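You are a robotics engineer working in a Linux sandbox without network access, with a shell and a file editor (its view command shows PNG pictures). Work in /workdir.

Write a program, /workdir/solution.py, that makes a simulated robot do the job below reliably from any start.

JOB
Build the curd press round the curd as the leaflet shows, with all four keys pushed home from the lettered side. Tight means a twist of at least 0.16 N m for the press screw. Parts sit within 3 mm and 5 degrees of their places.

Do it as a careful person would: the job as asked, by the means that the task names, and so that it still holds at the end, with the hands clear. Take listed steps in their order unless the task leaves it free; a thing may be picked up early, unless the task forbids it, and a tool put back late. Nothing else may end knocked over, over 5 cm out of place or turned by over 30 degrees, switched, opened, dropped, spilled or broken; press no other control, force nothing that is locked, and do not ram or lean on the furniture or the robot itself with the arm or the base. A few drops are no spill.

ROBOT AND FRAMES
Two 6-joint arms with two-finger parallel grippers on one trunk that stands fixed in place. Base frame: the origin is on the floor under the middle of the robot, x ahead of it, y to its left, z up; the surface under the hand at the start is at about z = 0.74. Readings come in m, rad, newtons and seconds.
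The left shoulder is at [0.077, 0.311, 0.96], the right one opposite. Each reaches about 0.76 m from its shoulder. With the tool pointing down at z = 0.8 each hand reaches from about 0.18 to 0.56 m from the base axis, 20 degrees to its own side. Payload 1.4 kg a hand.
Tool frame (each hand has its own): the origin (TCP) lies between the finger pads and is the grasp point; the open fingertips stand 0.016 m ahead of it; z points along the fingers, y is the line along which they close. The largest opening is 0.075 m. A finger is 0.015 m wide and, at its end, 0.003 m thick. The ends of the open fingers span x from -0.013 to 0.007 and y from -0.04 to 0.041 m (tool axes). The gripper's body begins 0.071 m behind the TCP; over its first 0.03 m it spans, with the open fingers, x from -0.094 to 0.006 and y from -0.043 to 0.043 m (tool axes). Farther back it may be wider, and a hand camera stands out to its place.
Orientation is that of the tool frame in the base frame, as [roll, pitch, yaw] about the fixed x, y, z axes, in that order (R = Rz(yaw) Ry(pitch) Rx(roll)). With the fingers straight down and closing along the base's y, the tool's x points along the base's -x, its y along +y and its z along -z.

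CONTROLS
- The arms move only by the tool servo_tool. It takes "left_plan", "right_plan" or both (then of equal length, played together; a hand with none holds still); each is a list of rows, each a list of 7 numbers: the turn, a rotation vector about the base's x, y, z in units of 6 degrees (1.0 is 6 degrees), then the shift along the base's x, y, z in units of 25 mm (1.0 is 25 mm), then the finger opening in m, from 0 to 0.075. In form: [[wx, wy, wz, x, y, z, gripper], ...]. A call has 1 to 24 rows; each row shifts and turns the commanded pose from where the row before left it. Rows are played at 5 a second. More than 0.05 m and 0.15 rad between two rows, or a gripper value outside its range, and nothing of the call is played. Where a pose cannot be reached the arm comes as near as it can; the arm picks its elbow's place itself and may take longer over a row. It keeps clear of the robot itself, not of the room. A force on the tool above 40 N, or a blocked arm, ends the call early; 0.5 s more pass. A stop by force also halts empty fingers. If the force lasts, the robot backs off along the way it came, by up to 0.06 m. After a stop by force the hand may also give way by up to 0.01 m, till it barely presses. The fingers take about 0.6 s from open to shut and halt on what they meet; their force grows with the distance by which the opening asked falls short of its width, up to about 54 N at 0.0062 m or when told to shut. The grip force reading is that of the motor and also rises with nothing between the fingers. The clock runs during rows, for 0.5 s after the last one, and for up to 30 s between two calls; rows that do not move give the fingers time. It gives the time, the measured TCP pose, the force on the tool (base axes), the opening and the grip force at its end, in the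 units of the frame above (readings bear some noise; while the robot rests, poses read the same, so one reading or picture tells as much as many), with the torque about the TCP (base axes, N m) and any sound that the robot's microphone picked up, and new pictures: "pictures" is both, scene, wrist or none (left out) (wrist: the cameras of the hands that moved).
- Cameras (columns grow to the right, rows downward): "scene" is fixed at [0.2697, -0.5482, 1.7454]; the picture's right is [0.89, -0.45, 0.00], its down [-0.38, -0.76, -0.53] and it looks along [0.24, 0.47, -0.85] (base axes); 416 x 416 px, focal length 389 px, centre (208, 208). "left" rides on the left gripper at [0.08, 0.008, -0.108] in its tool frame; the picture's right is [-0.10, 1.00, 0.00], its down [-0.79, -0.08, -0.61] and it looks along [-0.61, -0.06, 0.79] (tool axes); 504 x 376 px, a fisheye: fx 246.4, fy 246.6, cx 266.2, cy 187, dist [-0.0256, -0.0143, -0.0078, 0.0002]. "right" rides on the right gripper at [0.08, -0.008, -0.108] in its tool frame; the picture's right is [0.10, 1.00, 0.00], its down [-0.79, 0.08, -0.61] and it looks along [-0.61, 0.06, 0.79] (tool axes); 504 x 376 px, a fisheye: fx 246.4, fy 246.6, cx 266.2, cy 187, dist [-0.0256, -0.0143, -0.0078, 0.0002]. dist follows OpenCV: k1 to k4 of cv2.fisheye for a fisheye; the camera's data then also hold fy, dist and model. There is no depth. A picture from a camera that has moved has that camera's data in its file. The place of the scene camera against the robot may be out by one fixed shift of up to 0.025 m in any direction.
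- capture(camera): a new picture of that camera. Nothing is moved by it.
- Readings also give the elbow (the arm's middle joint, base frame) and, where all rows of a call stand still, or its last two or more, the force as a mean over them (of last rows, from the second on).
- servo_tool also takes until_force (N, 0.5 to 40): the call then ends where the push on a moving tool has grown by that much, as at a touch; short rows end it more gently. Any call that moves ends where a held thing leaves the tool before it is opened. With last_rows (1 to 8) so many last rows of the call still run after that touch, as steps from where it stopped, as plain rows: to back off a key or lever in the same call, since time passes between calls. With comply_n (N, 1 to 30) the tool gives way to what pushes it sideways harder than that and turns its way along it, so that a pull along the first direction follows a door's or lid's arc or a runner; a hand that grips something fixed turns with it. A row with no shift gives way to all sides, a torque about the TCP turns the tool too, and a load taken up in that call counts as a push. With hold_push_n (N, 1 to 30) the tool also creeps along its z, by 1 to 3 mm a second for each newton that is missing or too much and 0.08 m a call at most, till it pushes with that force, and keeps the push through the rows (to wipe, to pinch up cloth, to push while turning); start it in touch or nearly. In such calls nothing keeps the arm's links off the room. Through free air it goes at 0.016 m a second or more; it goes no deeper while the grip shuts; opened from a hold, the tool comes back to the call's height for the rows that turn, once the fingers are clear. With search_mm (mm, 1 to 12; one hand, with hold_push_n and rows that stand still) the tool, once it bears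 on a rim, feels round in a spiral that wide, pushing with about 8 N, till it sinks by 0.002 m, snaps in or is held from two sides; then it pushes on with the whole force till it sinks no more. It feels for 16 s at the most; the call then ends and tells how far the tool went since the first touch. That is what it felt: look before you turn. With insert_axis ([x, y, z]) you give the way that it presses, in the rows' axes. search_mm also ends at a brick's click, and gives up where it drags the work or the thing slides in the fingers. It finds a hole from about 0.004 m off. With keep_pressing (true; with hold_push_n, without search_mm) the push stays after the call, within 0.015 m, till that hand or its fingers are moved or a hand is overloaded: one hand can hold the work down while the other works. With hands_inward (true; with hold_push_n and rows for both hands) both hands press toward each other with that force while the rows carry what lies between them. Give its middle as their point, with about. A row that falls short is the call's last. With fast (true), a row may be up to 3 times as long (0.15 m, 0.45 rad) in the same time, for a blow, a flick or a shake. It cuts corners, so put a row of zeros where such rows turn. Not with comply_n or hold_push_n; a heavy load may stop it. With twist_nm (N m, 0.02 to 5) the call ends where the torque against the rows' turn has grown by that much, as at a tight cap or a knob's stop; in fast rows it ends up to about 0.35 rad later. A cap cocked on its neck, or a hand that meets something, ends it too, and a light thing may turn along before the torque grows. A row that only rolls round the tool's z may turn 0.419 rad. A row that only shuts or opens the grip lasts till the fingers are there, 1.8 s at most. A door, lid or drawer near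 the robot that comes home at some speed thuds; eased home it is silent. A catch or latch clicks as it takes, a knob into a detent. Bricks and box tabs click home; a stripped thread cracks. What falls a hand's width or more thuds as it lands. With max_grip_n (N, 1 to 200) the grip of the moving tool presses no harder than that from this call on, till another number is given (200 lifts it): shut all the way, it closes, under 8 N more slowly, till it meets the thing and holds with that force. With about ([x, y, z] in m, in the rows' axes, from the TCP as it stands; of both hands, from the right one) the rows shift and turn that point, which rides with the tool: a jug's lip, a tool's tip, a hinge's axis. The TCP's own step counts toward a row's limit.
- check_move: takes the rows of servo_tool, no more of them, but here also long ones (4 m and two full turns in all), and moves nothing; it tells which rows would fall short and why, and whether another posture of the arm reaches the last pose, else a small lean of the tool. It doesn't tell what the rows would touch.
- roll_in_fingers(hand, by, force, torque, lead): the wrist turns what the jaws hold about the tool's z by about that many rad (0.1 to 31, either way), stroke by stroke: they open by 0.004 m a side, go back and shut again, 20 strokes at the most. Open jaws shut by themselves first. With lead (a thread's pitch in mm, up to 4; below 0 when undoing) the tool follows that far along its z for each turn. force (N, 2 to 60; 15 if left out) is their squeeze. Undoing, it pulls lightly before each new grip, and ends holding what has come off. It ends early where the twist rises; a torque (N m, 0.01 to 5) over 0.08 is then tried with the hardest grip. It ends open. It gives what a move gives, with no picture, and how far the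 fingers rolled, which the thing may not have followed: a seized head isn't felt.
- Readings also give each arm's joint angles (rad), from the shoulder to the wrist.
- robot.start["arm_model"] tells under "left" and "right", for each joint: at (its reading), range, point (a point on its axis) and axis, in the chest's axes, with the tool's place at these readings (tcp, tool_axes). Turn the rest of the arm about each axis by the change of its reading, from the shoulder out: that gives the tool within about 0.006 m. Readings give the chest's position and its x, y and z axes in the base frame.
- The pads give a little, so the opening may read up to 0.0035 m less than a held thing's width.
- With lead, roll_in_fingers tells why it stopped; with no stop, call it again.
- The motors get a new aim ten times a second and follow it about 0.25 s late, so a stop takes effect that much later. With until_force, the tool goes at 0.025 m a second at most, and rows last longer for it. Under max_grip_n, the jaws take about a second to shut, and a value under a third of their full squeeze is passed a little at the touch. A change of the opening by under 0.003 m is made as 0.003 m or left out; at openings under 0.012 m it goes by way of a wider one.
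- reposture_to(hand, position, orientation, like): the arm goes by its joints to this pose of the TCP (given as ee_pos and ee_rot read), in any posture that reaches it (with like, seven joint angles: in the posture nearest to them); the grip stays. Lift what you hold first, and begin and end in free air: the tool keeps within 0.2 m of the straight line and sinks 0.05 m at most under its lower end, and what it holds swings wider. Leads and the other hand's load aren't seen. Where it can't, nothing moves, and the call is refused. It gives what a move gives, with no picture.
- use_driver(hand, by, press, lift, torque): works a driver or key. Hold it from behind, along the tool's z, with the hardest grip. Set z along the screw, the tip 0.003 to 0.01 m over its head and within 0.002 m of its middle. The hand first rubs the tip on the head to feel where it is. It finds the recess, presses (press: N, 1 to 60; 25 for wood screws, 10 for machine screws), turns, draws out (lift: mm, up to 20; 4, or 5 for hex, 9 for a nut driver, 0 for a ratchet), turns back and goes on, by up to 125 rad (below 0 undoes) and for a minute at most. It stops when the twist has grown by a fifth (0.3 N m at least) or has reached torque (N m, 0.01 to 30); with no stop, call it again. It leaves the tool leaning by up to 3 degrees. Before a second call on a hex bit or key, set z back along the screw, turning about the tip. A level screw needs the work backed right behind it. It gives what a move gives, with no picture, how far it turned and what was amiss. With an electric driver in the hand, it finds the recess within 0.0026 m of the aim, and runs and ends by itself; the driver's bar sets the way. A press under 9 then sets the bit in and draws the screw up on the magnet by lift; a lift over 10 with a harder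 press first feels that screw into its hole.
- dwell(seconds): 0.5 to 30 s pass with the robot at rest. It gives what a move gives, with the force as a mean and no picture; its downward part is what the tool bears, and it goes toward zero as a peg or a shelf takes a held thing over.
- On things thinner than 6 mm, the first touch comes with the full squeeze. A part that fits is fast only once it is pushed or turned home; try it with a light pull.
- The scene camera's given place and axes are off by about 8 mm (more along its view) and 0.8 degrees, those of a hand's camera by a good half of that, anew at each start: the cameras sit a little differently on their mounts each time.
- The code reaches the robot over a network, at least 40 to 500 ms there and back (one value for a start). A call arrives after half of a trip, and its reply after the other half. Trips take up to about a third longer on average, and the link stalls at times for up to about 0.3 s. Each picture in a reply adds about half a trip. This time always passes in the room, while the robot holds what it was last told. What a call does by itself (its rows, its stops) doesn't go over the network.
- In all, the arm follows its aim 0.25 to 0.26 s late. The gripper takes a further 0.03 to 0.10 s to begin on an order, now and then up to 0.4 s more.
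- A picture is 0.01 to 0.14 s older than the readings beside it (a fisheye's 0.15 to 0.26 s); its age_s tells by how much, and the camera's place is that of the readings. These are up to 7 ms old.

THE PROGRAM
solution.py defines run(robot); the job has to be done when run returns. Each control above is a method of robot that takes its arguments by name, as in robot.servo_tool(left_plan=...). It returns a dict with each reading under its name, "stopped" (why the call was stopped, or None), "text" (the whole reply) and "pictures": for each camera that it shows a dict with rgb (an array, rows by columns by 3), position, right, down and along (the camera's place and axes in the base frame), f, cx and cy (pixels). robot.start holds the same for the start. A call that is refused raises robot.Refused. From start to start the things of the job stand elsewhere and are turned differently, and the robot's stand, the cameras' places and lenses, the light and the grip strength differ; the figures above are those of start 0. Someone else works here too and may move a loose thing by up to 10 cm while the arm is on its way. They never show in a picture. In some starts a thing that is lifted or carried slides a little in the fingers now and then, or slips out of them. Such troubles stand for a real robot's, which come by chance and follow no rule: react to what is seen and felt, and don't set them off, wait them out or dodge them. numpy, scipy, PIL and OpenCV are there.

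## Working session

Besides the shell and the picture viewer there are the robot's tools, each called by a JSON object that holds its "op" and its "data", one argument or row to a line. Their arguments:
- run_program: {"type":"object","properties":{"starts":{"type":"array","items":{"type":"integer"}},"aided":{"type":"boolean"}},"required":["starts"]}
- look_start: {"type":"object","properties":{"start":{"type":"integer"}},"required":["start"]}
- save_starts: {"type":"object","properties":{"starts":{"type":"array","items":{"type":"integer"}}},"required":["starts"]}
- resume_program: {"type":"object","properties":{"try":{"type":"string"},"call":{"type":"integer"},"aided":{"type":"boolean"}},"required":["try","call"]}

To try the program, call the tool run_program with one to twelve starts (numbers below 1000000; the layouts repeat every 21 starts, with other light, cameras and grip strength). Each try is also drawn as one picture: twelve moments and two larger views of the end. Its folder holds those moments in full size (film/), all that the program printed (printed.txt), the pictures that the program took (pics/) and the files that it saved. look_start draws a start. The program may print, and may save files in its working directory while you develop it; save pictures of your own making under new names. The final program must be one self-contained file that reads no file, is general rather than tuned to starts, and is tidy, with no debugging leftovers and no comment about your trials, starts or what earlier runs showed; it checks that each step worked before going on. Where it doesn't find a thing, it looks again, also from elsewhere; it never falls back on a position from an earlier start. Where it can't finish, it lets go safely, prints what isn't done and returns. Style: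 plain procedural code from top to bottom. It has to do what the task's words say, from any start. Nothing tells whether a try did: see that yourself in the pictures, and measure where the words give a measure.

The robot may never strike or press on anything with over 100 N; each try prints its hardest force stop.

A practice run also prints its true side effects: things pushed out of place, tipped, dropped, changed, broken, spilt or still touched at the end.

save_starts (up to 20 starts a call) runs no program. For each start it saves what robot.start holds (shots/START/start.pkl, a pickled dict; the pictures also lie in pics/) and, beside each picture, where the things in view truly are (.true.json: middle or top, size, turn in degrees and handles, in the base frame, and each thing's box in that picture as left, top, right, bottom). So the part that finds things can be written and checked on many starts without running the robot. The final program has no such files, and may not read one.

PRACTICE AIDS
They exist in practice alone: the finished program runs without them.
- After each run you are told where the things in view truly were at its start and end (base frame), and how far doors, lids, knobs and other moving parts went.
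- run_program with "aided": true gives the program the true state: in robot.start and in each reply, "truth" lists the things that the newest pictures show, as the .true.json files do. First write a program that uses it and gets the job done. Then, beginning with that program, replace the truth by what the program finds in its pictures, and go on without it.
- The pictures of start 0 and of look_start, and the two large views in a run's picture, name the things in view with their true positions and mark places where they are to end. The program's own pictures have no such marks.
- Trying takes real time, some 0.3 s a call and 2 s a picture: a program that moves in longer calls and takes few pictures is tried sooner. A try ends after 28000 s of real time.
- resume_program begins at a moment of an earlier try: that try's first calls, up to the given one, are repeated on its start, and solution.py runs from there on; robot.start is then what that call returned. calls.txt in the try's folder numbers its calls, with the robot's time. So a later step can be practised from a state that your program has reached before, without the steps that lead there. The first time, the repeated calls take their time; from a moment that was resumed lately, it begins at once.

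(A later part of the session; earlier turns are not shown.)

View /workdir/tmp/a.png

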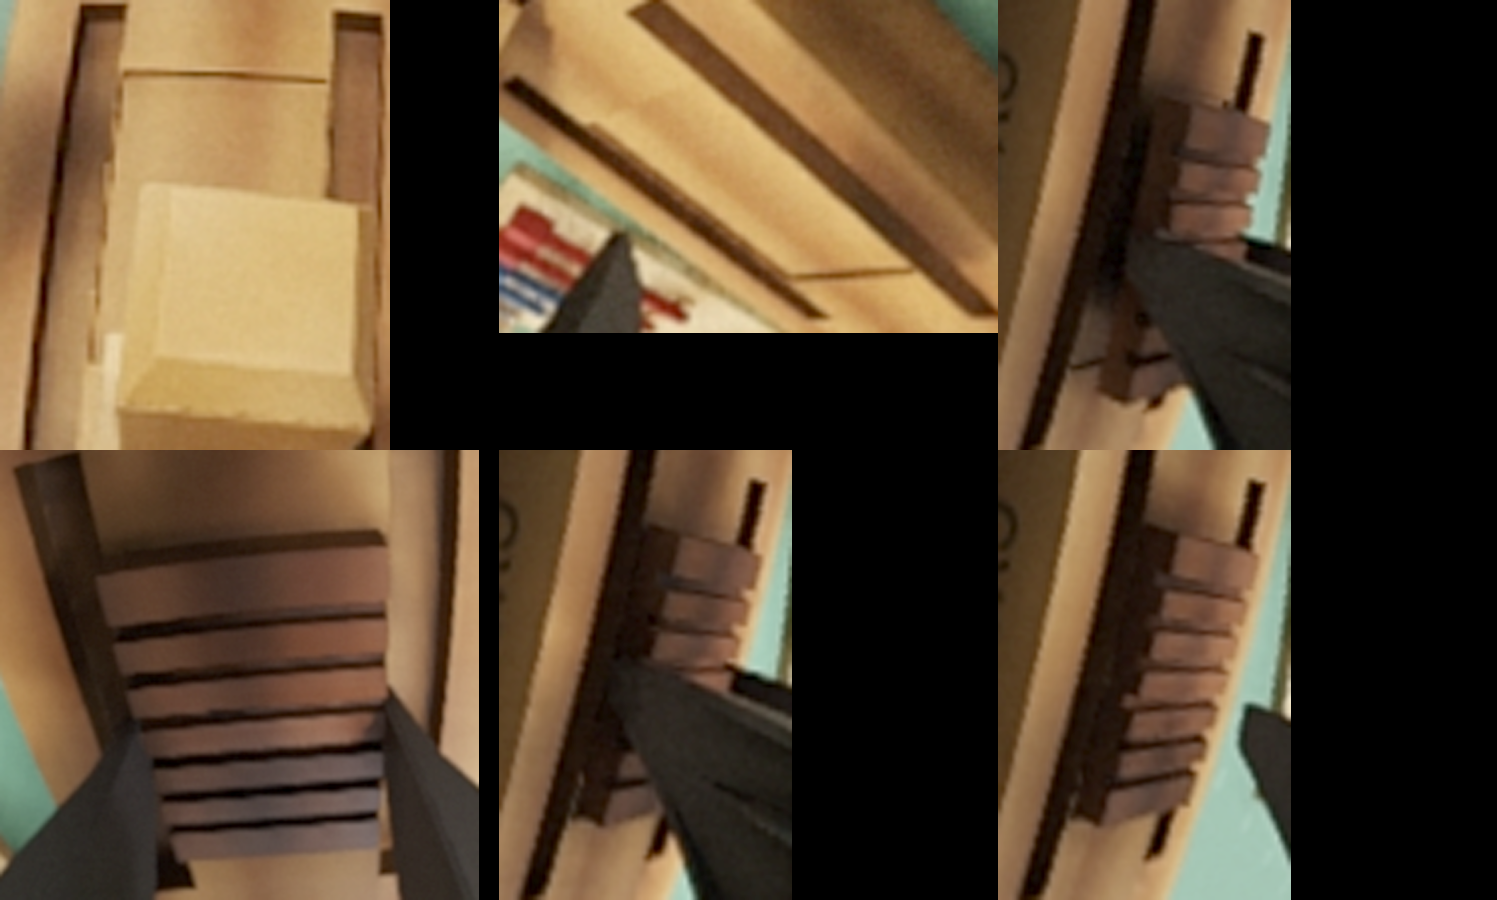

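```bash
cd /workdir; wc -l src/*; cat src/a_geom.py src/b_shapes.py src/c_parts.py
```

```text
   184 src/a_geom.py
   109 src/b_shapes.py
    64 src/c_parts.py
   223 src/d_vision.py
    25 src/e_hand.py
   220 src/f_state.py
   294 src/g_find.py
   129 src/h_room.py
   238 src/i_grasp.py
   220 src/j_move.py
   287 src/k_skills.py
    91 src/l_screw.py
   130 src/m_job.py
  2214 total
"""Builds the curd press of the leaflet round the curd.

Every part is found by fitting its edges in the pictures of the hand cameras. One Kalman filter holds
the poses of the parts and the errors of the arms, so that each part is put in its place relative to
what it has to fit into. Poses are 4 x 4 matrices, in m and rad.
"""
import itertools
from types import SimpleNamespace

import cv2
import numpy as np
from scipy.optimize import linprog
from scipy.spatial.transform import Rotation

cv2.setNumThreads(1)

MM = 0.001
DEG = np.pi / 180
TABLE = 0.74
TRAY = 0.75
WIDE = 0.075
HANDS = ("left", "right")
SIDE = {"left": 1, "right": -1}
BOTH = (-1, 1)
X, Y, Z = np.eye(3)
DOWN = np.diag([-1.0, 1.0, -1.0])

job = SimpleNamespace()


class Trouble(Exception):
    """A step that did not work."""


# ---------------------------------------------------------------- poses (one, or arrays of them)

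def round_axis(axis, angle):
    R = np.zeros(np.shape(angle) + (3, 3))
    i, j = (axis + 1) % 3, (axis + 2) % 3
    R[..., axis, axis] = 1
    R[..., i, i] = R[..., j, j] = np.cos(angle)
    R[..., j, i] = np.sin(angle)
    R[..., i, j] = -R[..., j, i]
    return R


def rx(angle):
    return round_axis(0, angle)


def ry(angle):
    return round_axis(1, angle)


def rz(angle):
    return round_axis(2, angle)


def turn(vector):
    return Rotation.from_rotvec(vector).as_matrix()


def turn_of(R):
    return Rotation.from_matrix(R).as_rotvec()


def frame(p=(0, 0, 0), R=np.eye(3)):
    T = np.zeros(np.broadcast_shapes(np.shape(p)[:-1], np.shape(R)[:-2]) + (4, 4))
    T[..., :3, :3], T[..., :3, 3], T[..., 3, 3] = R, p, 1
    return T


def inv(T):
    R = np.swapaxes(T[..., :3, :3], -1, -2)
    return frame(-(R @ T[..., :3, 3:])[..., 0], R)


def carry(T, points):
    points = np.asarray(points, float)
    return points @ np.swapaxes(T[..., :3, :3], -1, -2) + (T[..., :3, 3] if points.ndim == 1 else T[..., None, :3, 3])


def shifted(T, by):
    return frame(T[..., :3, 3] + by, T[..., :3, :3])


def nudged(T, six):
    """T turned about its own origin by the first three of six and shifted by the rest, in the outer axes."""
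    return frame(T[..., :3, 3] + six[..., 3:], turn(six[..., :3]) @ T[..., :3, :3])


def gap(A, B):
    """The nudge that takes A to B."""
    return np.concatenate([turn_of(B[..., :3, :3] @ np.swapaxes(A[..., :3, :3], -1, -2)), B[..., :3, 3] - A[..., :3, 3]], -1)


def between(A, B, count):
    return nudged(A, np.linspace(0, 1, count)[:, None] * gap(A, B))


def pivot(point, vector):
    """The motion that turns by a rotation vector about a point."""
    return frame(point, turn(vector)) @ frame(-np.asarray(point, float))


def yaw_of(T):
    return np.arctan2(T[1, 0], T[0, 0])


def wrap(angle, period=2 * np.pi):
    return (angle + period / 2) % period - period / 2


def norm(v):
    return np.linalg.norm(v, axis=-1)


def unit(v):
    return v / (norm(v)[..., None] + 1e-12)


def aim(yaw, lean=0.0, roll=0.0):
    """Tool orientation, from degrees: fingers down, leaning by lean toward the direction yaw, then rolled."""
    return rz(yaw * DEG) @ ry(-lean * DEG) @ rz(roll * DEG) @ DOWN


# ---------------------------------------------------------------- the arms' kinematics

JOINT_LOW = np.array([-2.58, -1.53, 0.24, -1.536, 0.035, -2.059])
JOINT_HIGH = np.array([3.01, 2.05, 3.05, 1.536, 3.107, 2.059])
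JOINT_FLEX = np.array([0.13, 0.13, 0.13, 0.067, 0.067, 0.067])
JOINT_STIFFNESS = np.array([80, 80, 80, 10, 10, 10]) / (1 + JOINT_FLEX)
JOINT_BACKLASH = np.array([1.6, 0, 0, 0, 0.5, 0]) * 1e-3
JOINT_STICKING = np.array([4.2, 6.0, 1.8, 2.1, 4.9, 3.0]) * 1e-3
UPPER_ARM = np.array([0, 0, 0.264])
FOREARM = np.array([0.245, 0, 0.06])
WRIST = 0.074
WRIST_TO_TCP = np.array([0.044, 0, 0.1663])


def chain(side, q):
    """The joints' axes and points on them, and the tool's pose, all from the shoulder."""
    R = rz(-side * q[..., 0])
    p = 0.02 * R[..., 0]
    axes, points = [-side * R[..., 2]], [0 * p]
    for angle, link in ((q[..., 1], UPPER_ARM), (q[..., 2] - np.pi / 2, FOREARM), (q[..., 3] - np.pi / 2, -WRIST * Z)):
        axes.append(R[..., 1])
        points.append(p)
        R = R @ ry(angle)
        p = p + R @ link
    axes.append(side * R[..., 0])
    R = R @ rx(side * (q[..., 4] - np.pi / 2))
    axes.append(side * R[..., 2])
    R = R @ rz(side * q[..., 5]) @ DOWN
    return np.stack(axes, -2), np.stack(points + [p, p], -2), frame(p + R @ WRIST_TO_TCP, R)


def joints_for(side, T):
    """Joint angles for a tool pose given from the shoulder; NaN where the arm is too short."""
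    w = T[..., :3, 3] - T[..., :3, :3] @ WRIST_TO_TCP
    heading = np.arctan2(w[..., 1], w[..., 0])
    M = rz(-heading) @ T[..., :3, :3] @ DOWN
    pitch = np.arctan2(M[..., 0, 2], M[..., 2, 2])
    x, z = np.hypot(w[..., 0], w[..., 1]) - 0.02 + WRIST * np.sin(pitch), w[..., 2] + WRIST * np.cos(pitch)
    a, b = norm(UPPER_ARM), norm(FOREARM)
    cosine = (x * x + z * z - a * a - b * b) / (2 * a * b)
    bend = np.arccos(np.where(np.abs(cosine) < 1, cosine, np.nan))
    lift = np.arctan2(x, z) - np.arctan2(b * np.sin(bend), a + b * cosine)
    elbow = bend + np.arctan2(FOREARM[2], FOREARM[0])
    return np.stack([-side * heading, lift, elbow, pitch - lift - elbow + np.pi,
                     np.pi / 2 - side * np.arcsin(np.clip(M[..., 1, 2], -1, 1)), side * np.arctan2(M[..., 1, 0], M[..., 1, 1])], -1)


def leeway(q):
    """How far the nearest joint is from its limit, or the arm from being stretched; below 0 out of reach."""
    free = np.minimum(np.minimum(q - JOINT_LOW, JOINT_HIGH - q).min(-1), 0.5 * (q[..., 2] - 0.4))
    return np.nan_to_num(np.minimum(free, 1.25 - np.abs(q[..., 4] - np.pi / 2)), nan=-1.0)


def nominal_mount(side):
    along = unit(np.array([-0.61, -0.061 * side, 0.79]))
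    right = np.array([-0.1 * side, 1, 0])
    right = unit(right - along * (right @ along))
    return frame([0.08, 0.008 * side, -0.108], np.column_stack([right, np.cross(along, right), along]))


# ---------------------------------------------------------------- shapes of the parts (sizes in mm)

def block(length, width, bottom, top, x=0.0, y=0.0):
    return np.array([[x - length / 2, y - width / 2, bottom], [x + length / 2, y + width / 2, top]]) * MM


def merged_boxes(full, grid):
    """Few boxes that together cover the filled cells of a grid."""
    left, boxes = full.copy(), []
    while left.any():
        low = np.argwhere(left)[0]
        high = low + 1
        for axis in range(3):
            while high[axis] < full.shape[axis]:
                high[axis] += 1
                if not full[tuple(map(slice, low, high))].all():
                    high[axis] -= 1
                    break
        left[tuple(map(slice, low, high))] = False
        boxes.append([[grid[a][low[a]] for a in range(3)], [grid[a][high[a]] for a in range(3)]])
    return np.array(boxes)


def shape(blocks, holes=(), rounds=(), lines=(), skip=(), step=2.0, fillet=0.0):
    """Edge points and solid boxes of a part made of blocks less holes, plus upright cylinders.

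    rounds are (x, y, radius, bottom, top); one with bottom == top is only a circle. lines are further
    edges, and no edges are kept inside the blocks of skip. A single block may have its edges rounded by fillet.
    """
    points, tangents, weights, boxes = [], [], [], []

    def add_line(a, b, weight):
        n = max(1, round(norm(b - a) / (step * MM)))
        points.extend(a + (b - a) * (np.arange(n)[:, None] + 0.5) / n)
        tangents.extend([(b - a) / n] * n)
        weights.extend([weight] * n)

    if len(blocks):
        grid = [np.unique(np.round([b[:, a] for b in (*blocks, *holes)], 6)) for a in range(3)]
        middles = np.stack(np.meshgrid(*[(g[1:] + g[:-1]) / 2 for g in grid], indexing="ij"), -1)
        full = inside(middles, blocks) & ~inside(middles, holes)
        boxes = list(merged_boxes(full, grid))
        for axis in range(3):
            order = [axis, (axis + 1) % 3, (axis + 2) % 3]
            cells = np.pad(full.transpose(order), ((0, 0), (1, 1), (1, 1))).astype(int)
            around = cells[:, 1:, 1:] + cells[:, :-1, 1:] + cells[:, 1:, :-1] + cells[:, :-1, :-1]
            for count, weight in ((1, 1.0), (3, 0.3)):
                change = np.diff(np.pad(around == count, ((1, 1), (0, 0), (0, 0))).astype(int), axis=0)
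                starts, ends = (np.argwhere(change.transpose(1, 2, 0) == c) for c in (1, -1))
                for (j, k, first), (_, _, last) in zip(starts, ends):
                    a, b = np.zeros((2, 3))
                    a[order] = grid[axis][first], grid[order[1]][j], grid[order[2]][k]
                    b[order] = grid[axis][last], grid[order[1]][j], grid[order[2]][k]
                    add_line(a, b, weight)
    for a, b in lines:
        add_line(np.array(a) * MM, np.array(b) * MM, 1.0)
    tubes = []
    for x, y, radius, bottom, top in rounds:
        n = max(16, round(2 * np.pi * radius / step))
        ring = np.column_stack([np.cos(np.arange(n) * 2 * np.pi / n), np.sin(np.arange(n) * 2 * np.pi / n), np.zeros(n)])
        for z, weight in {bottom: 0.5, top: 1.0}.items():
            points.extend((ring * radius + [x, y, z]) * MM)
            tangents.extend(np.cross(Z, ring) * radius * MM * 2 * np.pi / n)
            weights.extend([weight] * n)
        if top > bottom:
            tubes.append(np.array([x, y, radius, bottom, top]) * MM)
            boxes += [block(2 * radius * np.cos(a), 2 * radius * np.sin(a), bottom, top, x, y) for a in np.array([15, 45, 75]) * DEG]
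    points, boxes = np.array(points), np.array(boxes)
    keep = ~inside(points, skip)
    return SimpleNamespace(points=points[keep], tangents=np.array(tangents)[keep], weights=np.array(weights)[keep],
                           boxes=boxes, tubes=tubes, low=boxes[:, 0].min(0), high=boxes[:, 1].max(0),
                           skin=skin_of(boxes, 2.5 * step * MM), fillet=fillet * MM)


def corners_of(boxes):
    return np.array([list(itertools.product(*box.T)) for box in boxes])


def middle_of(form):
    return (form.low + form.high) / 2


def laden(form, loads):
    """A shape together with others that stand square on it."""
    parts = [(form, np.eye(4))] + loads
    return SimpleNamespace(**{
        **vars(form), "points": np.vstack([carry(T, part.points) for part, T in parts]),
        "tangents": np.vstack([part.tangents @ T[:3, :3].T for part, T in parts]), "weights": np.concatenate([part.weights for part, _ in parts]),
        "boxes": np.sort(np.concatenate([carry(T, part.boxes) for part, T in parts]), 1)})


def skin_of(boxes, step):
    """Points spread over the outer faces of boxes."""
    points = []
    for (low, high), axis, end in itertools.product(boxes, range(3), range(2)):
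        ticks = [a + (b - a) * (np.arange(n) + 0.5) / n for a, b, n in zip(low, high, np.ceil((high - low) / step).astype(int))]
        ticks[axis] = [high[axis] + 0.05 * MM if end else low[axis] - 0.05 * MM]
        points.extend(itertools.product(*ticks))
    points = np.array(points)
    return points[~inside(points, boxes)]


def inside(points, boxes):
    result = np.zeros(points.shape[:-1], bool)
    for low, high in boxes:
        result |= ((points >= low - 1e-7) & (points <= high + 1e-7)).all(-1)
    return result
def key_shape(shank):
    """A key along y, from the shoulder of its head; the tip is tapered."""
    taper = [((4 * a, shank - 5, 4 * b), (2.2 * a, shank, 2.2 * b)) for a in BOTH for b in BOTH]
    return shape([block(16, 22, -8, 8, y=-11), block(8, shank - 5, -4, 4, y=(shank - 5) / 2), block(4.4, 5, -2.2, 2.2, y=shank - 2.5)],
                 lines=taper, skip=[block(9, 4.9, -5, 5, y=shank - 5 + 2.45)])


def square(size, z):
    return [((a * size / 2, b * size / 2, z), (-b * size / 2, a * size / 2, z)) for a in BOTH for b in BOTH]


BASE = shape([block(270, 130, -40, 0)],
             [block(26.6, 26.6, -32, 1, x=100 * s) for s in BOTH] + [block(140.6, 14.4, -12, 1, y=37.4 * s) for s in BOTH]
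             + [block(89, 62, -3, 1)] + [block(9, 110, -23.2, -14.2, x=100 * s, y=-20) for s in BOTH], step=4)
PLATE = shape([block(88, 57, 0, 11)], [block(3, 70, 8, 12, x=12.1 * (i - 2.5)) for i in range(6)])
PLATE.weights[(np.abs(PLATE.points[:, :2]) < np.array([43, 28]) * MM).all(1)] *= 0.3
CURD = shape([block(84, 54, 0, 40)], skip=[block(9, 9, z - 4.5, z + 4.5, 42 * a, 27 * b) for a in BOTH for b in BOTH for z in (0, 40)], fillet=4)
SIDE_BOARD = shape([block(140, 14, 0, 74)], [block(10.8, 10, -1, 75, x=50 * s, y=7) for s in BOTH])
END_BOARD = shape([block(10, 70, 0, 62)])
FOLLOWER = shape([block(88, 59, 0, 10)], rounds=[(0, 0, 16, 10, 31), (0, 0, 9.3, 31, 31)])
PAD = shape([], rounds=[(0, 0, 9, 0, 19)])
UPRIGHT = shape([block(26, 26, 0, 132.5), block(18, 18, 132.5, 174), block(12, 12, 174, 178)],
                [block(9, 40, z - 4.5, z + 4.5) for z in (13, 159.5)], skip=[block(20, 20, 173.9, 177.9)])
LONG_KEY = key_shape(88)
SHORT_KEY = key_shape(42)
BEAM = shape([block(250, 40, 0, 22)], [block(19, 19, -1, 23, x=100 * s) for s in BOTH], [(0, 0, 7.9, 22, 22)], square(22, 22), step=3)
SCREW = shape([block(55.5, 13, 46, 64)], rounds=[(0, 0, 7, 0, 38), (0, 0, 11.5, 38, 46)])
HOLDER = shape([], rounds=[(0, 0, 14, 0, 20), (0, 0, 7.8, 20, 20)])
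TRAYS = {"left": shape([block(276.6, 291.3, -10, 0)], step=5), "right": shape([block(283, 288.6, -10, 0)], step=5)}
CLEATS = {"left": [block(26, 32, 0, 12, x, y) for x in (56.3, 111.3) for y in (65, -90.5)],
          "right": [block(6, 22, 0, 4, x, y) for x, y in ((-32, 114.6), (-32, 64.6), (-76, 14.6), (-76, -35.4))]}

FLAT = np.eye(3)
ON_SIDE = rx(90 * DEG)
ALONG_X = rz(-90 * DEG)


def kind(form, colour, *rests):
    """rests: the ways a part may lie, each as its orientation, the heights of its outlines in mm and its period in degrees."""
    return SimpleNamespace(form=form, colour=colour, rests=rests)


KINDS = {
    "left tray": kind(TRAYS["left"], "pale", (rz(-30 * DEG), [5], 60)),
    "right tray": kind(TRAYS["right"], "pale", (rz(-30 * DEG), [5], 60)),
    "base": kind(BASE, "oak", (FLAT, [40], 180)),
    "beam": kind(BEAM, "walnut", (FLAT, [21], 180)),
    "long key": kind(LONG_KEY, "red", (FLAT, [11], 360)),
    "short key": kind(SHORT_KEY, "blue", (FLAT, [11], 360)),
    "curd": kind(CURD, "white", (FLAT, [39], 180)),
    "plate": kind(PLATE, "walnut", (FLAT, [7.9], 180)),
    "side board": kind(SIDE_BOARD, "oak", (FLAT, [73], 360)),
    "end board": kind(END_BOARD, "walnut", (FLAT, [61], 180)),
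    "upright": kind(UPRIGHT, "oak", (ON_SIDE @ rz(90 * DEG), [21], 360)),
    "follower": kind(FOLLOWER, "oak", (FLAT, [9, 30], 180)),
    "holder": kind(HOLDER, "oak", (FLAT, [19], 1)),
    "screw": kind(SCREW, "black", (ON_SIDE, [11], 360), (FLAT, [62], 180)),
    "pad": kind(PAD, "brass", (FLAT, [18], 1), (ON_SIDE, [9], 180))}

# The racks and rests of the trays: what each is made for, where (mm) and how turned.
RACKS = {
    "left": [(name, (x, y, 0), R) for name, y, R in (("side board", 65, ALONG_X), ("end board", -90.5, FLAT)) for x in (56.3, 111.3)],
    "right": [("long key", (-108, y, 8), ALONG_X) for y in (114.6, 64.6)] + [("short key", (-108, y, 8), ALONG_X) for y in (14.6, -35.4)]
    + [("upright", (x, 124.4, 13), ON_SIDE @ rz(90 * DEG)) for x in (0, 52)] + [("holder", (-87.4, -98.8, 0), FLAT)]}
```

```bash
cd /workdir; cat src/d_vision.py src/e_hand.py src/f_state.py
```

```text
# ---------------------------------------------------------------- pictures

MIX = np.array([[0.35, 0.45, 0.2], [0.9, -0.9, 0], [0.3, 0.3, -0.6]], np.float32)


def bulge(view, angle):
    k, square = view.dist, np.minimum(angle, 1.3) ** 2
    return 1 + square * (k[0] + square * (k[1] + square * (k[2] + square * k[3])))


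def pixels(view, points):
    """Where points, given in the camera's frame, lie in the picture."""
    x, y, z = points[..., 0], points[..., 1], points[..., 2]
    r = np.hypot(x, y) + 1e-12
    angle = np.arctan2(r, z)
    scale = angle * bulge(view, angle) / r
    return np.stack([x * scale, y * scale], -1) * view.focal + view.centre


def rays(view, uv):
    """Unit directions, in the camera's frame, of places in the picture."""
    xy = (np.asarray(uv, float) - view.centre) / view.focal
    r = np.hypot(xy[..., 0], xy[..., 1]) + 1e-12
    angle = r
    for _ in range(6):
        angle = r / bulge(view, angle)
    return np.concatenate([xy * (np.sin(angle) / r)[..., None], np.cos(angle)[..., None]], -1)


def sample(image, uv):
    uv = np.asarray(uv, np.float32)
    flat = uv.reshape(-1, 2)
    padded = np.zeros((len(flat) // 256 + 1, 256, 2), np.float32)
    padded.reshape(-1, 2)[:len(flat)] = flat
    values = cv2.remap(image, padded, None, cv2.INTER_LINEAR)
    return values.reshape(-1, *image.shape[2:])[:len(flat)].reshape(*uv.shape[:-1], *image.shape[2:])


def make_view(picture):
    """A picture with its camera's data and its gradients of brightness and colour."""
    rgb = np.asarray(picture["rgb"], np.float32)
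    axes = np.column_stack([picture["right"], picture["down"], picture["along"]])
    view = SimpleNamespace(
        rgb=np.asarray(picture["rgb"], np.uint8), dist=picture.get("dist"),
        focal=np.array([picture["f"], picture.get("fy", picture["f"])]), centre=np.array([picture["cx"], picture["cy"]]) - 0.5,
        pose=frame(picture["position"], Rotation.from_matrix(axes).as_matrix()))
    soft = cv2.GaussianBlur(rgb, (0, 0), 0.7)
    channels = cv2.transform(soft, MIX)
    level = cv2.GaussianBlur(channels[..., 0], (0, 0), 2.0)[..., None] + 40
    du, dv = (cv2.resize(cv2.Scharr(channels, -1, *order, scale=1 / 32) / level, None, fx=2, fy=2, interpolation=cv2.INTER_CUBIC)
              for order in ((1, 0), (0, 1)))
    view.slopes = cv2.merge([cv2.transform(product, np.ones((1, 3))) for product in (du * du, du * dv, dv * dv)])
    view.clear = np.zeros(rgb.shape[:2], np.uint8)
    view.clear[3:-3, 3:-3] = 1
    v, u = np.indices(rgb.shape[:2])
    view.clear[np.hypot(u - view.centre[0], v - view.centre[1]) > 250] = 0
    return view


def is_clear(view, uv):
    return sample(view.clear, uv) > 0


def edge_strength(view, uv, normals):
    """How sharply the picture changes across the normals at uv, less its change along the edge."""
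    uu, mixed, vv = np.moveaxis(sample(view.slopes, 2 * uv + 0.5), -1, 0)
    nu, nv = normals[..., 0].astype(np.float32), normals[..., 1].astype(np.float32)
    across = uu * nu ** 2 + mixed * (2 * nu * nv) + vv * nv ** 2
    return np.sqrt(np.maximum(3 * across - 2 * (uu + vv), 0))


# ---------------------------------------------------------------- fitting a shape to a picture

EDGE_FLOOR = 0.025


def hidden_by(boxes, eye, points, margin):
    """Which points the boxes, grown by margin, hide from the eye (or each from its own eye); all in one frame."""
    steps = (1 / (points - eye + 1e-12)).astype(np.float32).T
    low, high = ((side[..., None] - np.atleast_2d(eye).T).astype(np.float32) for side in (boxes[:, 0] - margin, boxes[:, 1] + margin))
    enter, leave = 0.0, 1.0
    for axis in range(3):
        a, b = low[:, axis] * steps[axis], high[:, axis] * steps[axis]
        enter, leave = np.maximum(enter, np.minimum(a, b)), np.minimum(leave, np.maximum(a, b))
    return (enter < leave).any(0)


def rounded(form, eye, points, tangents, weights):
    """Where the edges of a block show to the eye if they are rounded off."""
    outward = np.sign(points - middle_of(form)) * (tangents == 0)
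    core = points - form.fillet * outward
    rim = unit(np.cross(tangents, core - eye))
    rim *= np.sign((rim * outward).sum(1))[:, None]
    contour = (rim * outward >= -0.1).all(1)
    return core + form.fillet * np.where(contour[:, None], rim, unit(outward)), tangents, weights * np.where(contour, 1, 0.15)


def outline(view, form, T, others=(), margin=1.0 * MM):
    """The edge points of form at T that view can see: points and tangents in form's frame, and weights."""
    eye = carry(inv(T), view.pose[:3, 3])
    points, tangents, weights = [form.points], [form.tangents], [form.weights]
    for x, y, radius, bottom, top in form.tubes:
        bearing = np.arctan2(eye[1] - y, eye[0] - x)
        spread = np.arccos(min(1.0, radius / np.hypot(eye[0] - x, eye[1] - y)))
        n = max(2, round((top - bottom) / (2 * MM)))
        for a in (bearing - spread, bearing + spread):
            points.append([[x + radius * np.cos(a), y + radius * np.sin(a), bottom + (top - bottom) * (i + 0.5) / n] for i in range(n)])
            tangents.append([Z * (top - bottom) / n] * n)
            weights.append(np.ones(n))
    points, tangents, weights = (np.concatenate(a) for a in (points, tangents, weights))
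    seen = np.flatnonzero(is_clear(view, pixels(view, carry(inv(view.pose) @ T, points))))
    seen = seen[~hidden_by(form.boxes, eye, points[seen], -0.1 * MM)]
    for other, place in others:
        into = inv(place) @ T
        bounds = np.array([[other.low, other.high]])
        near = seen[hidden_by(bounds, carry(into, eye), carry(into, points[seen]), margin)]
        if len(near):
            seen = np.setdiff1d(seen, near[hidden_by(other.boxes, carry(into, eye), carry(into, points[near]), margin)])
    edges = points[seen], tangents[seen], weights[seen]
    return rounded(form, eye, *edges) if form.fillet else edges


def drawn(view, T, points, tangents):
    """Pixels, unit normals and lengths in pixels of edge pieces."""
    into = inv(view.pose) @ T
    uv = pixels(view, carry(into, points))
    along = pixels(view, carry(into, points + tangents * 0.1)) - uv
    length = np.hypot(along[:, 0], along[:, 1]) + 1e-9
    return uv, np.column_stack([-along[:, 1], along[:, 0]]) / length[:, None], length * 10


def edge_peaks(view, uv, normals, reach):
    """Offsets and merits of the picture's edges along each normal, within reach pixels."""
    step = 0.5 if reach < 5 else 1.0
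    offsets = np.arange(-reach - step, reach + 1.5 * step, step)
    offsets = offsets.astype(np.float32)
    places = np.stack([uv[:, a, None].astype(np.float32) + offsets * normals[:, a, None].astype(np.float32) for a in (0, 1)], -1)
    s = edge_strength(view, places, normals[:, None])
    before, middle, after = s[:, :-2], s[:, 1:-1], s[:, 2:]
    peak = (middle > before) & (middle >= after) & is_clear(view, places[:, 1:-1])
    fine = np.clip((before - after) / np.minimum(2 * (before - 2 * middle + after), -1e-9), -0.5, 0.5)
    return offsets[1:-1] + fine * step, peak * middle ** 2 / (middle ** 2 + EDGE_FLOOR ** 2) * np.sqrt(0.3 + np.minimum(middle / 0.15, 0.7))


def jacobian(view, T, points, normals):
    """How far each edge point moves along its normal for a nudge of T."""
    arms = points @ T[:3, :3].T
    seen = carry(inv(view.pose), arms + T[:3, 3])
    uv = pixels(view, seen)
    pull = np.column_stack([((pixels(view, seen + 1e-5 * axis) - uv) * normals).sum(1) for axis in view.pose[:3, :3]]) / 1e-5
    return np.column_stack([np.cross(arms, pull), pull])


def firmness(turns, shifts, axes=None):
    """The information matrix of a pose known within turns (degrees) and shifts (mm) along the axes."""
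    R = np.kron(np.eye(2), np.eye(3) if axes is None else axes[:3, :3])
    return R @ np.diag(np.r_[np.ones(3) * turns * DEG, np.ones(3) * shifts * MM] ** -2) @ R.T


def match(view, form, T, others=()):
    """The share of the visible outline that lies on edges of the picture, and its length in pixels."""
    points, tangents, weights = outline(view, form, T, others)
    if len(points) < 4:
        return 0.0, 0.0
    uv, normals, length = drawn(view, T, points, tangents)
    offsets, merit = edge_peaks(view, uv, normals, 2)
    weights = weights * length
    return float((merit * np.exp(-offsets ** 2 / 2)).max(1) @ weights / weights.sum()), float(weights.sum())


def fit(view, form, T, known, others=(), blurs=(4, 2.5, 1.5, 1.0, 0.7), prior=None):
    """Move form from T till its outline lies on the picture's edges; known tells how firm the prior pose is."""
    prior = T if prior is None else prior
    info = known
    for blur in blurs:
        points, tangents, weights = outline(view, form, T, others)
        if len(points) < 6:
            break
        uv, normals, length = drawn(view, T, points, tangents)
        offsets, merit = edge_peaks(view, uv, normals, int(np.ceil(2.5 * blur)))
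        J = jacobian(view, T, points, normals)
        weights = weights * np.minimum(length, 4) / 8
        off, move = gap(prior, T), np.zeros(6)
        for _ in range(5):
            rest = offsets - (J @ move).astype(np.float32)[:, None]
            share = merit * np.exp(-np.minimum(rest ** 2 / (2 * blur ** 2), 30))
            share /= share.sum(1, keepdims=True) + 0.15
            w = weights / max(0.4, 0.5 * blur) ** 2
            info = known + J.T @ (J * (w * share.sum(1))[:, None])
            move = np.linalg.solve(info, J.T @ (w * (share * offsets).sum(1)) - known @ off)
        T = nudged(T, move)
    score, length = match(view, form, T, others)
    off = gap(prior, T)
    return SimpleNamespace(pose=T, score=score, length=length, info=info, strain=float(off @ known @ off))


def slides(view, form, T, reach, others=(), count=3):
    """The few shifts of form across the line of sight, within reach pixels, that best match the picture."""
    points, tangents, weights = outline(view, form, T, others)
    if len(points) < 6:
        return [T]
    some = slice(None, None, max(1, len(points) // 150))
    uv, normals, length = drawn(view, T, points[some], tangents[some])
    steps = np.arange(-reach, reach + 1, 1.5)
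    grid = np.stack(np.meshgrid(steps, steps), -1)
    places = uv.astype(np.float32) + grid[:, :, None].astype(np.float32)
    s = edge_strength(view, places, normals)
    merit = np.where(is_clear(view, places), s / (s + 2 * EDGE_FLOOR), 0.2) @ (weights[some] * length)
    merit = merit.astype(np.float32)
    peaks = np.argwhere(merit >= cv2.dilate(merit, np.ones((3, 3))))
    peaks = sorted(peaks, key=lambda p: -merit[tuple(p)])[:count]
    middle = carry(inv(view.pose) @ T, points.mean(0))
    at = pixels(view, middle)
    return [shifted(T, view.pose[:3, :3] @ (rays(view, at + grid[tuple(p)]) * norm(middle) - middle)) for p in peaks]


def locate(view, form, T, known, others=(), reach=12):
    """fit, begun at several places round T; the best of them."""
    blurs = (3, 2, 1.5) if reach < 20 else (6, 4.5, 3, 2, 1.5)
    fits = [fit(view, form, start, known, others, blurs, T) for start in slides(view, form, T, reach, others)]
    return fit(view, form, max(fits, key=lambda f: f.score - 0.004 * f.strain).pose, known, others, (1.0, 0.7), T)


# ---------------------------------------------------------------- the gripper in its own camera

FINGER_OUTLINES = np.array([
    [[-48, 1.0, -41], [-40.9, 1.7, -26.2], [-6.3, 0.1, 14.2], [7.5, 0.2, 16.3], [7.8, 2.0, 15.5], [8.0, 6.3, -12.7], [8.7, 23.2, -54.2], [8.3, 23.7, -62]],
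    [[-46.7, 1.9, -32.4], [-28, 1.0, -10.3], [-9.7, 0.0, 11.8], [7.5, 0.2, 16.3], [7.8, 2.0, 15.5], [8.1, 6.7, -12.9], [8.1, 22.3, -50.1], [5.1, 24.4, -64.8]]])


def finger_outlines(arm):
    """The two fingers' outlines, as their camera sees them, in mm in the tool's frame."""
    return [(line + [0, arm.width / MM / 2, 0]) * [1, s * arm.side, 1] for line, s in zip(FINGER_OUTLINES, BOTH)]


def mask_gripper(view, arm):
    def trace(line):
        points = np.concatenate([np.linspace(a, b, 5) for a, b in zip(line, line[1:])])
        return np.round(pixels(view, carry(inv(arm.camera.local), points * MM))).astype(np.int32)

    covered = np.zeros_like(view.clear)
    for line in finger_outlines(arm):
        cv2.fillPoly(covered, [trace(np.vstack([line, line[-1] - 15 * Z, line[0] - 15 * Z]))], 1)
    rail = trace(np.array([[6, y, -62] for y in (-200, -50, 0, 50, 200)]))
    cv2.fillPoly(covered, [np.vstack([rail, [[600, 500], [-100, 500]]]).astype(np.int32)], 1)
    view.clear[cv2.dilate(covered, cv2.getStructuringElement(cv2.MORPH_ELLIPSE, (7, 7))) > 0] = 0


# ---------------------------------------------------------------- what is known: a tree of poses and their joint covariance

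SKEW = 1.5 * DEG
WOBBLE = 0.35 * DEG


class Node(SimpleNamespace):
    """A pose in the tree; it equals only itself."""
    __eq__, __hash__ = object.__eq__, object.__hash__


def spread(turns, shifts, axes=np.eye(3)):
    """The covariance of a pose known within turns (degrees) and shifts (mm) along the axes."""
    R = np.kron(np.eye(2), axes[:3, :3])
    return R @ np.diag(np.r_[np.ones(3) * turns * DEG, np.ones(3) * shifts * MM] ** 2) @ R.T


def add_node(parent, local, covariance, **more):
    first = len(job.covariance)
    job.covariance = np.pad(job.covariance, (0, len(covariance)))
    job.covariance[first:, first:] = covariance
    job.nodes.append(Node(parent=parent, local=local, slot=slice(first, len(job.covariance)), errors=None, **more))
    return job.nodes[-1]


def add_arm(name):
    """An arm hangs on a shoulder and carries a camera; each of its joints reads off by a fixed and a changing angle."""
    side = SIDE[name]
    shoulder = add_node(None, frame([0.06, 0.3 * side, 0.96], rx(0.3 * DEG * side) @ ry(-0.7 * DEG)), spread(0.5, 3))
    arm = add_node(shoulder, None, np.diag(np.repeat([SKEW, WOBBLE], 6) ** 2), name=name, side=side, held=None, view=None,
                   command=None, opening=WIDE, read=np.zeros(6), play=np.zeros(6))
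    arm.errors = np.zeros(12)
    arm.camera = add_node(arm, nominal_mount(side), spread(0.5, 4.5))
    return arm


def attach(thing, parent, local, covariance):
    """Forget all that was known of where a thing is, and put it anew on a parent (None: the room)."""
    job.covariance[thing.slot] = job.covariance[:, thing.slot] = 0
    job.covariance[thing.slot, thing.slot] = covariance
    thing.parent, thing.local = parent, local


def loosen(thing, covariance):
    job.covariance[thing.slot, thing.slot] += covariance


def true_joints(arm, q):
    return q + arm.errors[:6] + arm.errors[6:]


def pose_of(node):
    if node is None:
        return np.eye(4)
    return pose_of(node.parent) @ (node.local if node.errors is None else chain(node.side, true_joints(node, node.q))[2])


def lever(offset):
    """What a nudge of a rigid body amounts to at a point that lies off its origin."""
    M = np.eye(6)
    M[3:, :3] = np.cross(np.eye(3), offset).T
    return M


def joint_jacobian(side, q):
    axes, points, T = chain(side, q)
    return np.swapaxes(np.concatenate([axes, np.cross(axes, T[..., None, :3, 3] - points)], -1), -1, -2)


def sensitivity(node, point):
    """How each unknown nudges a node, taken at a point that rides with it."""
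    J = np.zeros((6, len(job.covariance)))
    while node is not None:
        own = lever(point - pose_of(node)[:3, 3]) @ np.kron(np.eye(2), pose_of(node.parent)[:3, :3])
        J[:, node.slot] = own if node.errors is None else np.tile(own @ joint_jacobian(node.side, true_joints(node, node.q)), 2)
        node = node.parent
    return J


def relation(node, other, point=None):
    """The sensitivity and the covariance of a node's pose relative to another."""
    point = pose_of(node)[:3, 3] if point is None else point
    H = sensitivity(node, point) - sensitivity(other, point)
    return H, H @ job.covariance @ H.T


def learn(H, before, off, after):
    """Take in that a relation, known within before, has turned out to be off by off, within after."""
    gain = job.covariance @ H.T @ np.linalg.inv(before)
    job.covariance -= gain @ (before - after) @ gain.T
    job.covariance = (job.covariance + job.covariance.T) / 2
    change = gain @ off
    for node in job.nodes:
        if node.errors is not None:
            node.errors = node.errors + change[node.slot]
        elif node.local is not None:
            node.local = nudged(node.local, change[node.slot])


def age_wobble(arm):
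    """What was learnt of the changing part of an arm's errors fades as its posture changes."""
    keep = np.exp(-0.5 * (norm(arm.q - arm.q_seen) / 0.8) ** 2 - 0.008 * (norm(arm.q - arm.q_seen) > 0.002))
    rows = np.arange(arm.slot.start + 6, arm.slot.stop)
    arm.errors[6:] *= keep
    job.covariance[rows] *= keep
    job.covariance[:, rows] *= keep
    job.covariance[rows, rows] += (1 - keep ** 2) * WOBBLE ** 2
    arm.q_seen = arm.q


def take_readings(reply):
    """The joints' angles are what the motors read, less backlash and flexing. An arm without a command is commanded to where it is."""
    for arm in job.arms:
        tool = frame(reply[arm.name + "_ee_pos"], Rotation.from_euler("xyz", reply[arm.name + "_ee_rot"]).as_matrix())
        read = joints_for(arm.side, shifted(tool, -np.array([0.06, 0.3 * arm.side, 0.96])))
        if np.isnan(read).any():
            read = np.delete(reply[arm.name + "_joint angles"], 2)
        if arm.command is None:
            arm.command, arm.slack = read, np.zeros(6)
        arm.play = np.where(np.abs(read - arm.read) < 0.01, np.clip(arm.play + (read - arm.read) / 0.001, -1, 1), arm.slack)
        arm.read, arm.q = read, read - arm.play * JOINT_BACKLASH - (arm.command - read) * JOINT_FLEX
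        arm.width = reply[arm.name + "_gripper_width"]


# ---------------------------------------------------------------- seeing things

def take_view(arm, picture):
    age_wobble(arm)
    arm.view = make_view(picture)
    other = other_arm(arm)
    arm.view.camera, arm.view.screens = arm.camera, arm_solids(other, other.q, other.width)
    mask_gripper(arm.view, arm)


def edges_only(points, tangents, weights):
    return SimpleNamespace(points=points, tangents=tangents, weights=weights, boxes=np.zeros((0, 2, 3)), tubes=[], fillet=0)


def find_camera(arm, picture):
    """Learn how the camera sits on the gripper from the outline of the fingers."""
    fingers = shape([block(1, 1, -200, -199)], lines=[pair for line in finger_outlines(arm) for pair in zip(line, line[1:])])
    view, tool = make_view(picture), pose_of(arm)
    view.pose = pose_of(arm.camera)
    H, before = relation(arm, arm.camera)
    before += spread(0.4, [0.3, 0.3, 0.6], tool)
    found = locate(view, fingers, tool, np.linalg.inv(before), reach=24)
    learn(H, before, gap(tool, found.pose), np.linalg.inv(found.info))


def is_known(node):
    return node is None or node in job.arms or (node.local is not None and is_known(node.parent))


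def known_things():
    return [thing for thing in job.things if is_known(thing)]


def in_the_way(thing, view):
    """The other things, with their poses, that may hide a part of this one."""
    points = carry(pose_of(thing), thing.form.points[::max(1, len(thing.form.points) // 80)])
    others = [(other.form, pose_of(other)) for other in known_things() if other is not thing] + view.screens
    return [(form, T) for form, T in others
            if hidden_by(np.array([[form.low, form.high]]), carry(inv(T), view.pose[:3, 3]), carry(inv(T), points), 8 * MM).any()]


def expectation(view, thing, point):
    """The relation of a thing to a camera, with what no picture can tell added to its covariance."""
    H, covariance = relation(thing, view.camera, point)
    sight = point - view.pose[:3, 3]
    covariance += spread(0.15, 0.1 + 0.7 * norm(sight))
    covariance[3:, 3:] += np.outer(sight, sight) * 0.003 ** 2
    return H, covariance


def doubt_in_pixels(view, covariance, T, point):
    """How far a point that rides with a pose may be from where it is expected in a picture."""
    sight = point - view.pose[:3, 3]
    across = (np.eye(3) - np.outer(unit(sight), unit(sight))) @ lever(point - T[:3, 3])[3:]
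    return np.sqrt(np.linalg.eigvalsh(across @ covariance @ across.T)[-1]) / norm(sight) * view.focal[0]


def get_bearings(view):
    """Learn roughly where a camera is from all the things at rest that it sees, taken as one."""
    view.pose = pose_of(view.camera)
    seen = []
    for thing in known_things():
        T = pose_of(thing)
        if thing.parent not in job.arms and is_clear(view, pixels(view, carry(inv(view.pose) @ T, thing.form.points[::5]))).any():
            points, tangents, weights = outline(view, thing.form, T, in_the_way(thing, view))
            seen.append((weights @ drawn(view, T, points, tangents)[2], thing, carry(T, points), tangents @ T[:3, :3].T, weights))
    if sum(item[0] for item in seen) < 150:
        return
    anchor = max(seen, key=lambda item: item[0])[1]
    points, tangents, weights = (np.concatenate([item[i] for item in seen]) for i in (2, 3, 4))
    T, thin = frame(points.mean(0)), len(points) // 700 + 1
    H, before = expectation(view, anchor, T[:3, 3])
    doubt = doubt_in_pixels(view, before, T, T[:3, 3])
    if doubt > 1.5:
        scene = edges_only(points[::thin] - T[:3, 3], tangents[::thin] * thin, weights[::thin])
        found = locate(view, scene, T, np.linalg.inv(before), reach=min(30, 6 + 3 * doubt))
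        if found.score > 0.3:
            seen_to = np.linalg.inv(np.linalg.inv(found.info - np.linalg.inv(before) + firmness(30, 300)) + spread(0.3, 0.8))
            after = np.linalg.inv(np.linalg.inv(before) + seen_to)
            learn(H, before, gap(T, found.pose), after)


def sighting(view, thing):
    """Fit a thing in a picture, near where it is believed to be."""
    view.pose, T = pose_of(view.camera), pose_of(thing)
    H, before = expectation(view, thing, T[:3, 3])
    doubt = doubt_in_pixels(view, before, T, carry(T, middle_of(thing.form)))
    others = in_the_way(thing, view)
    if doubt > 2:
        found = locate(view, thing.form, T, np.linalg.inv(before), others, min(30, 3 + 2 * doubt))
    else:
        found = fit(view, thing.form, T, np.linalg.inv(before), others, (3, 2, 1.5, 1.0, 0.7))
    found.lesson = H, before, gap(T, found.pose), np.linalg.inv(found.info)
    return found
```

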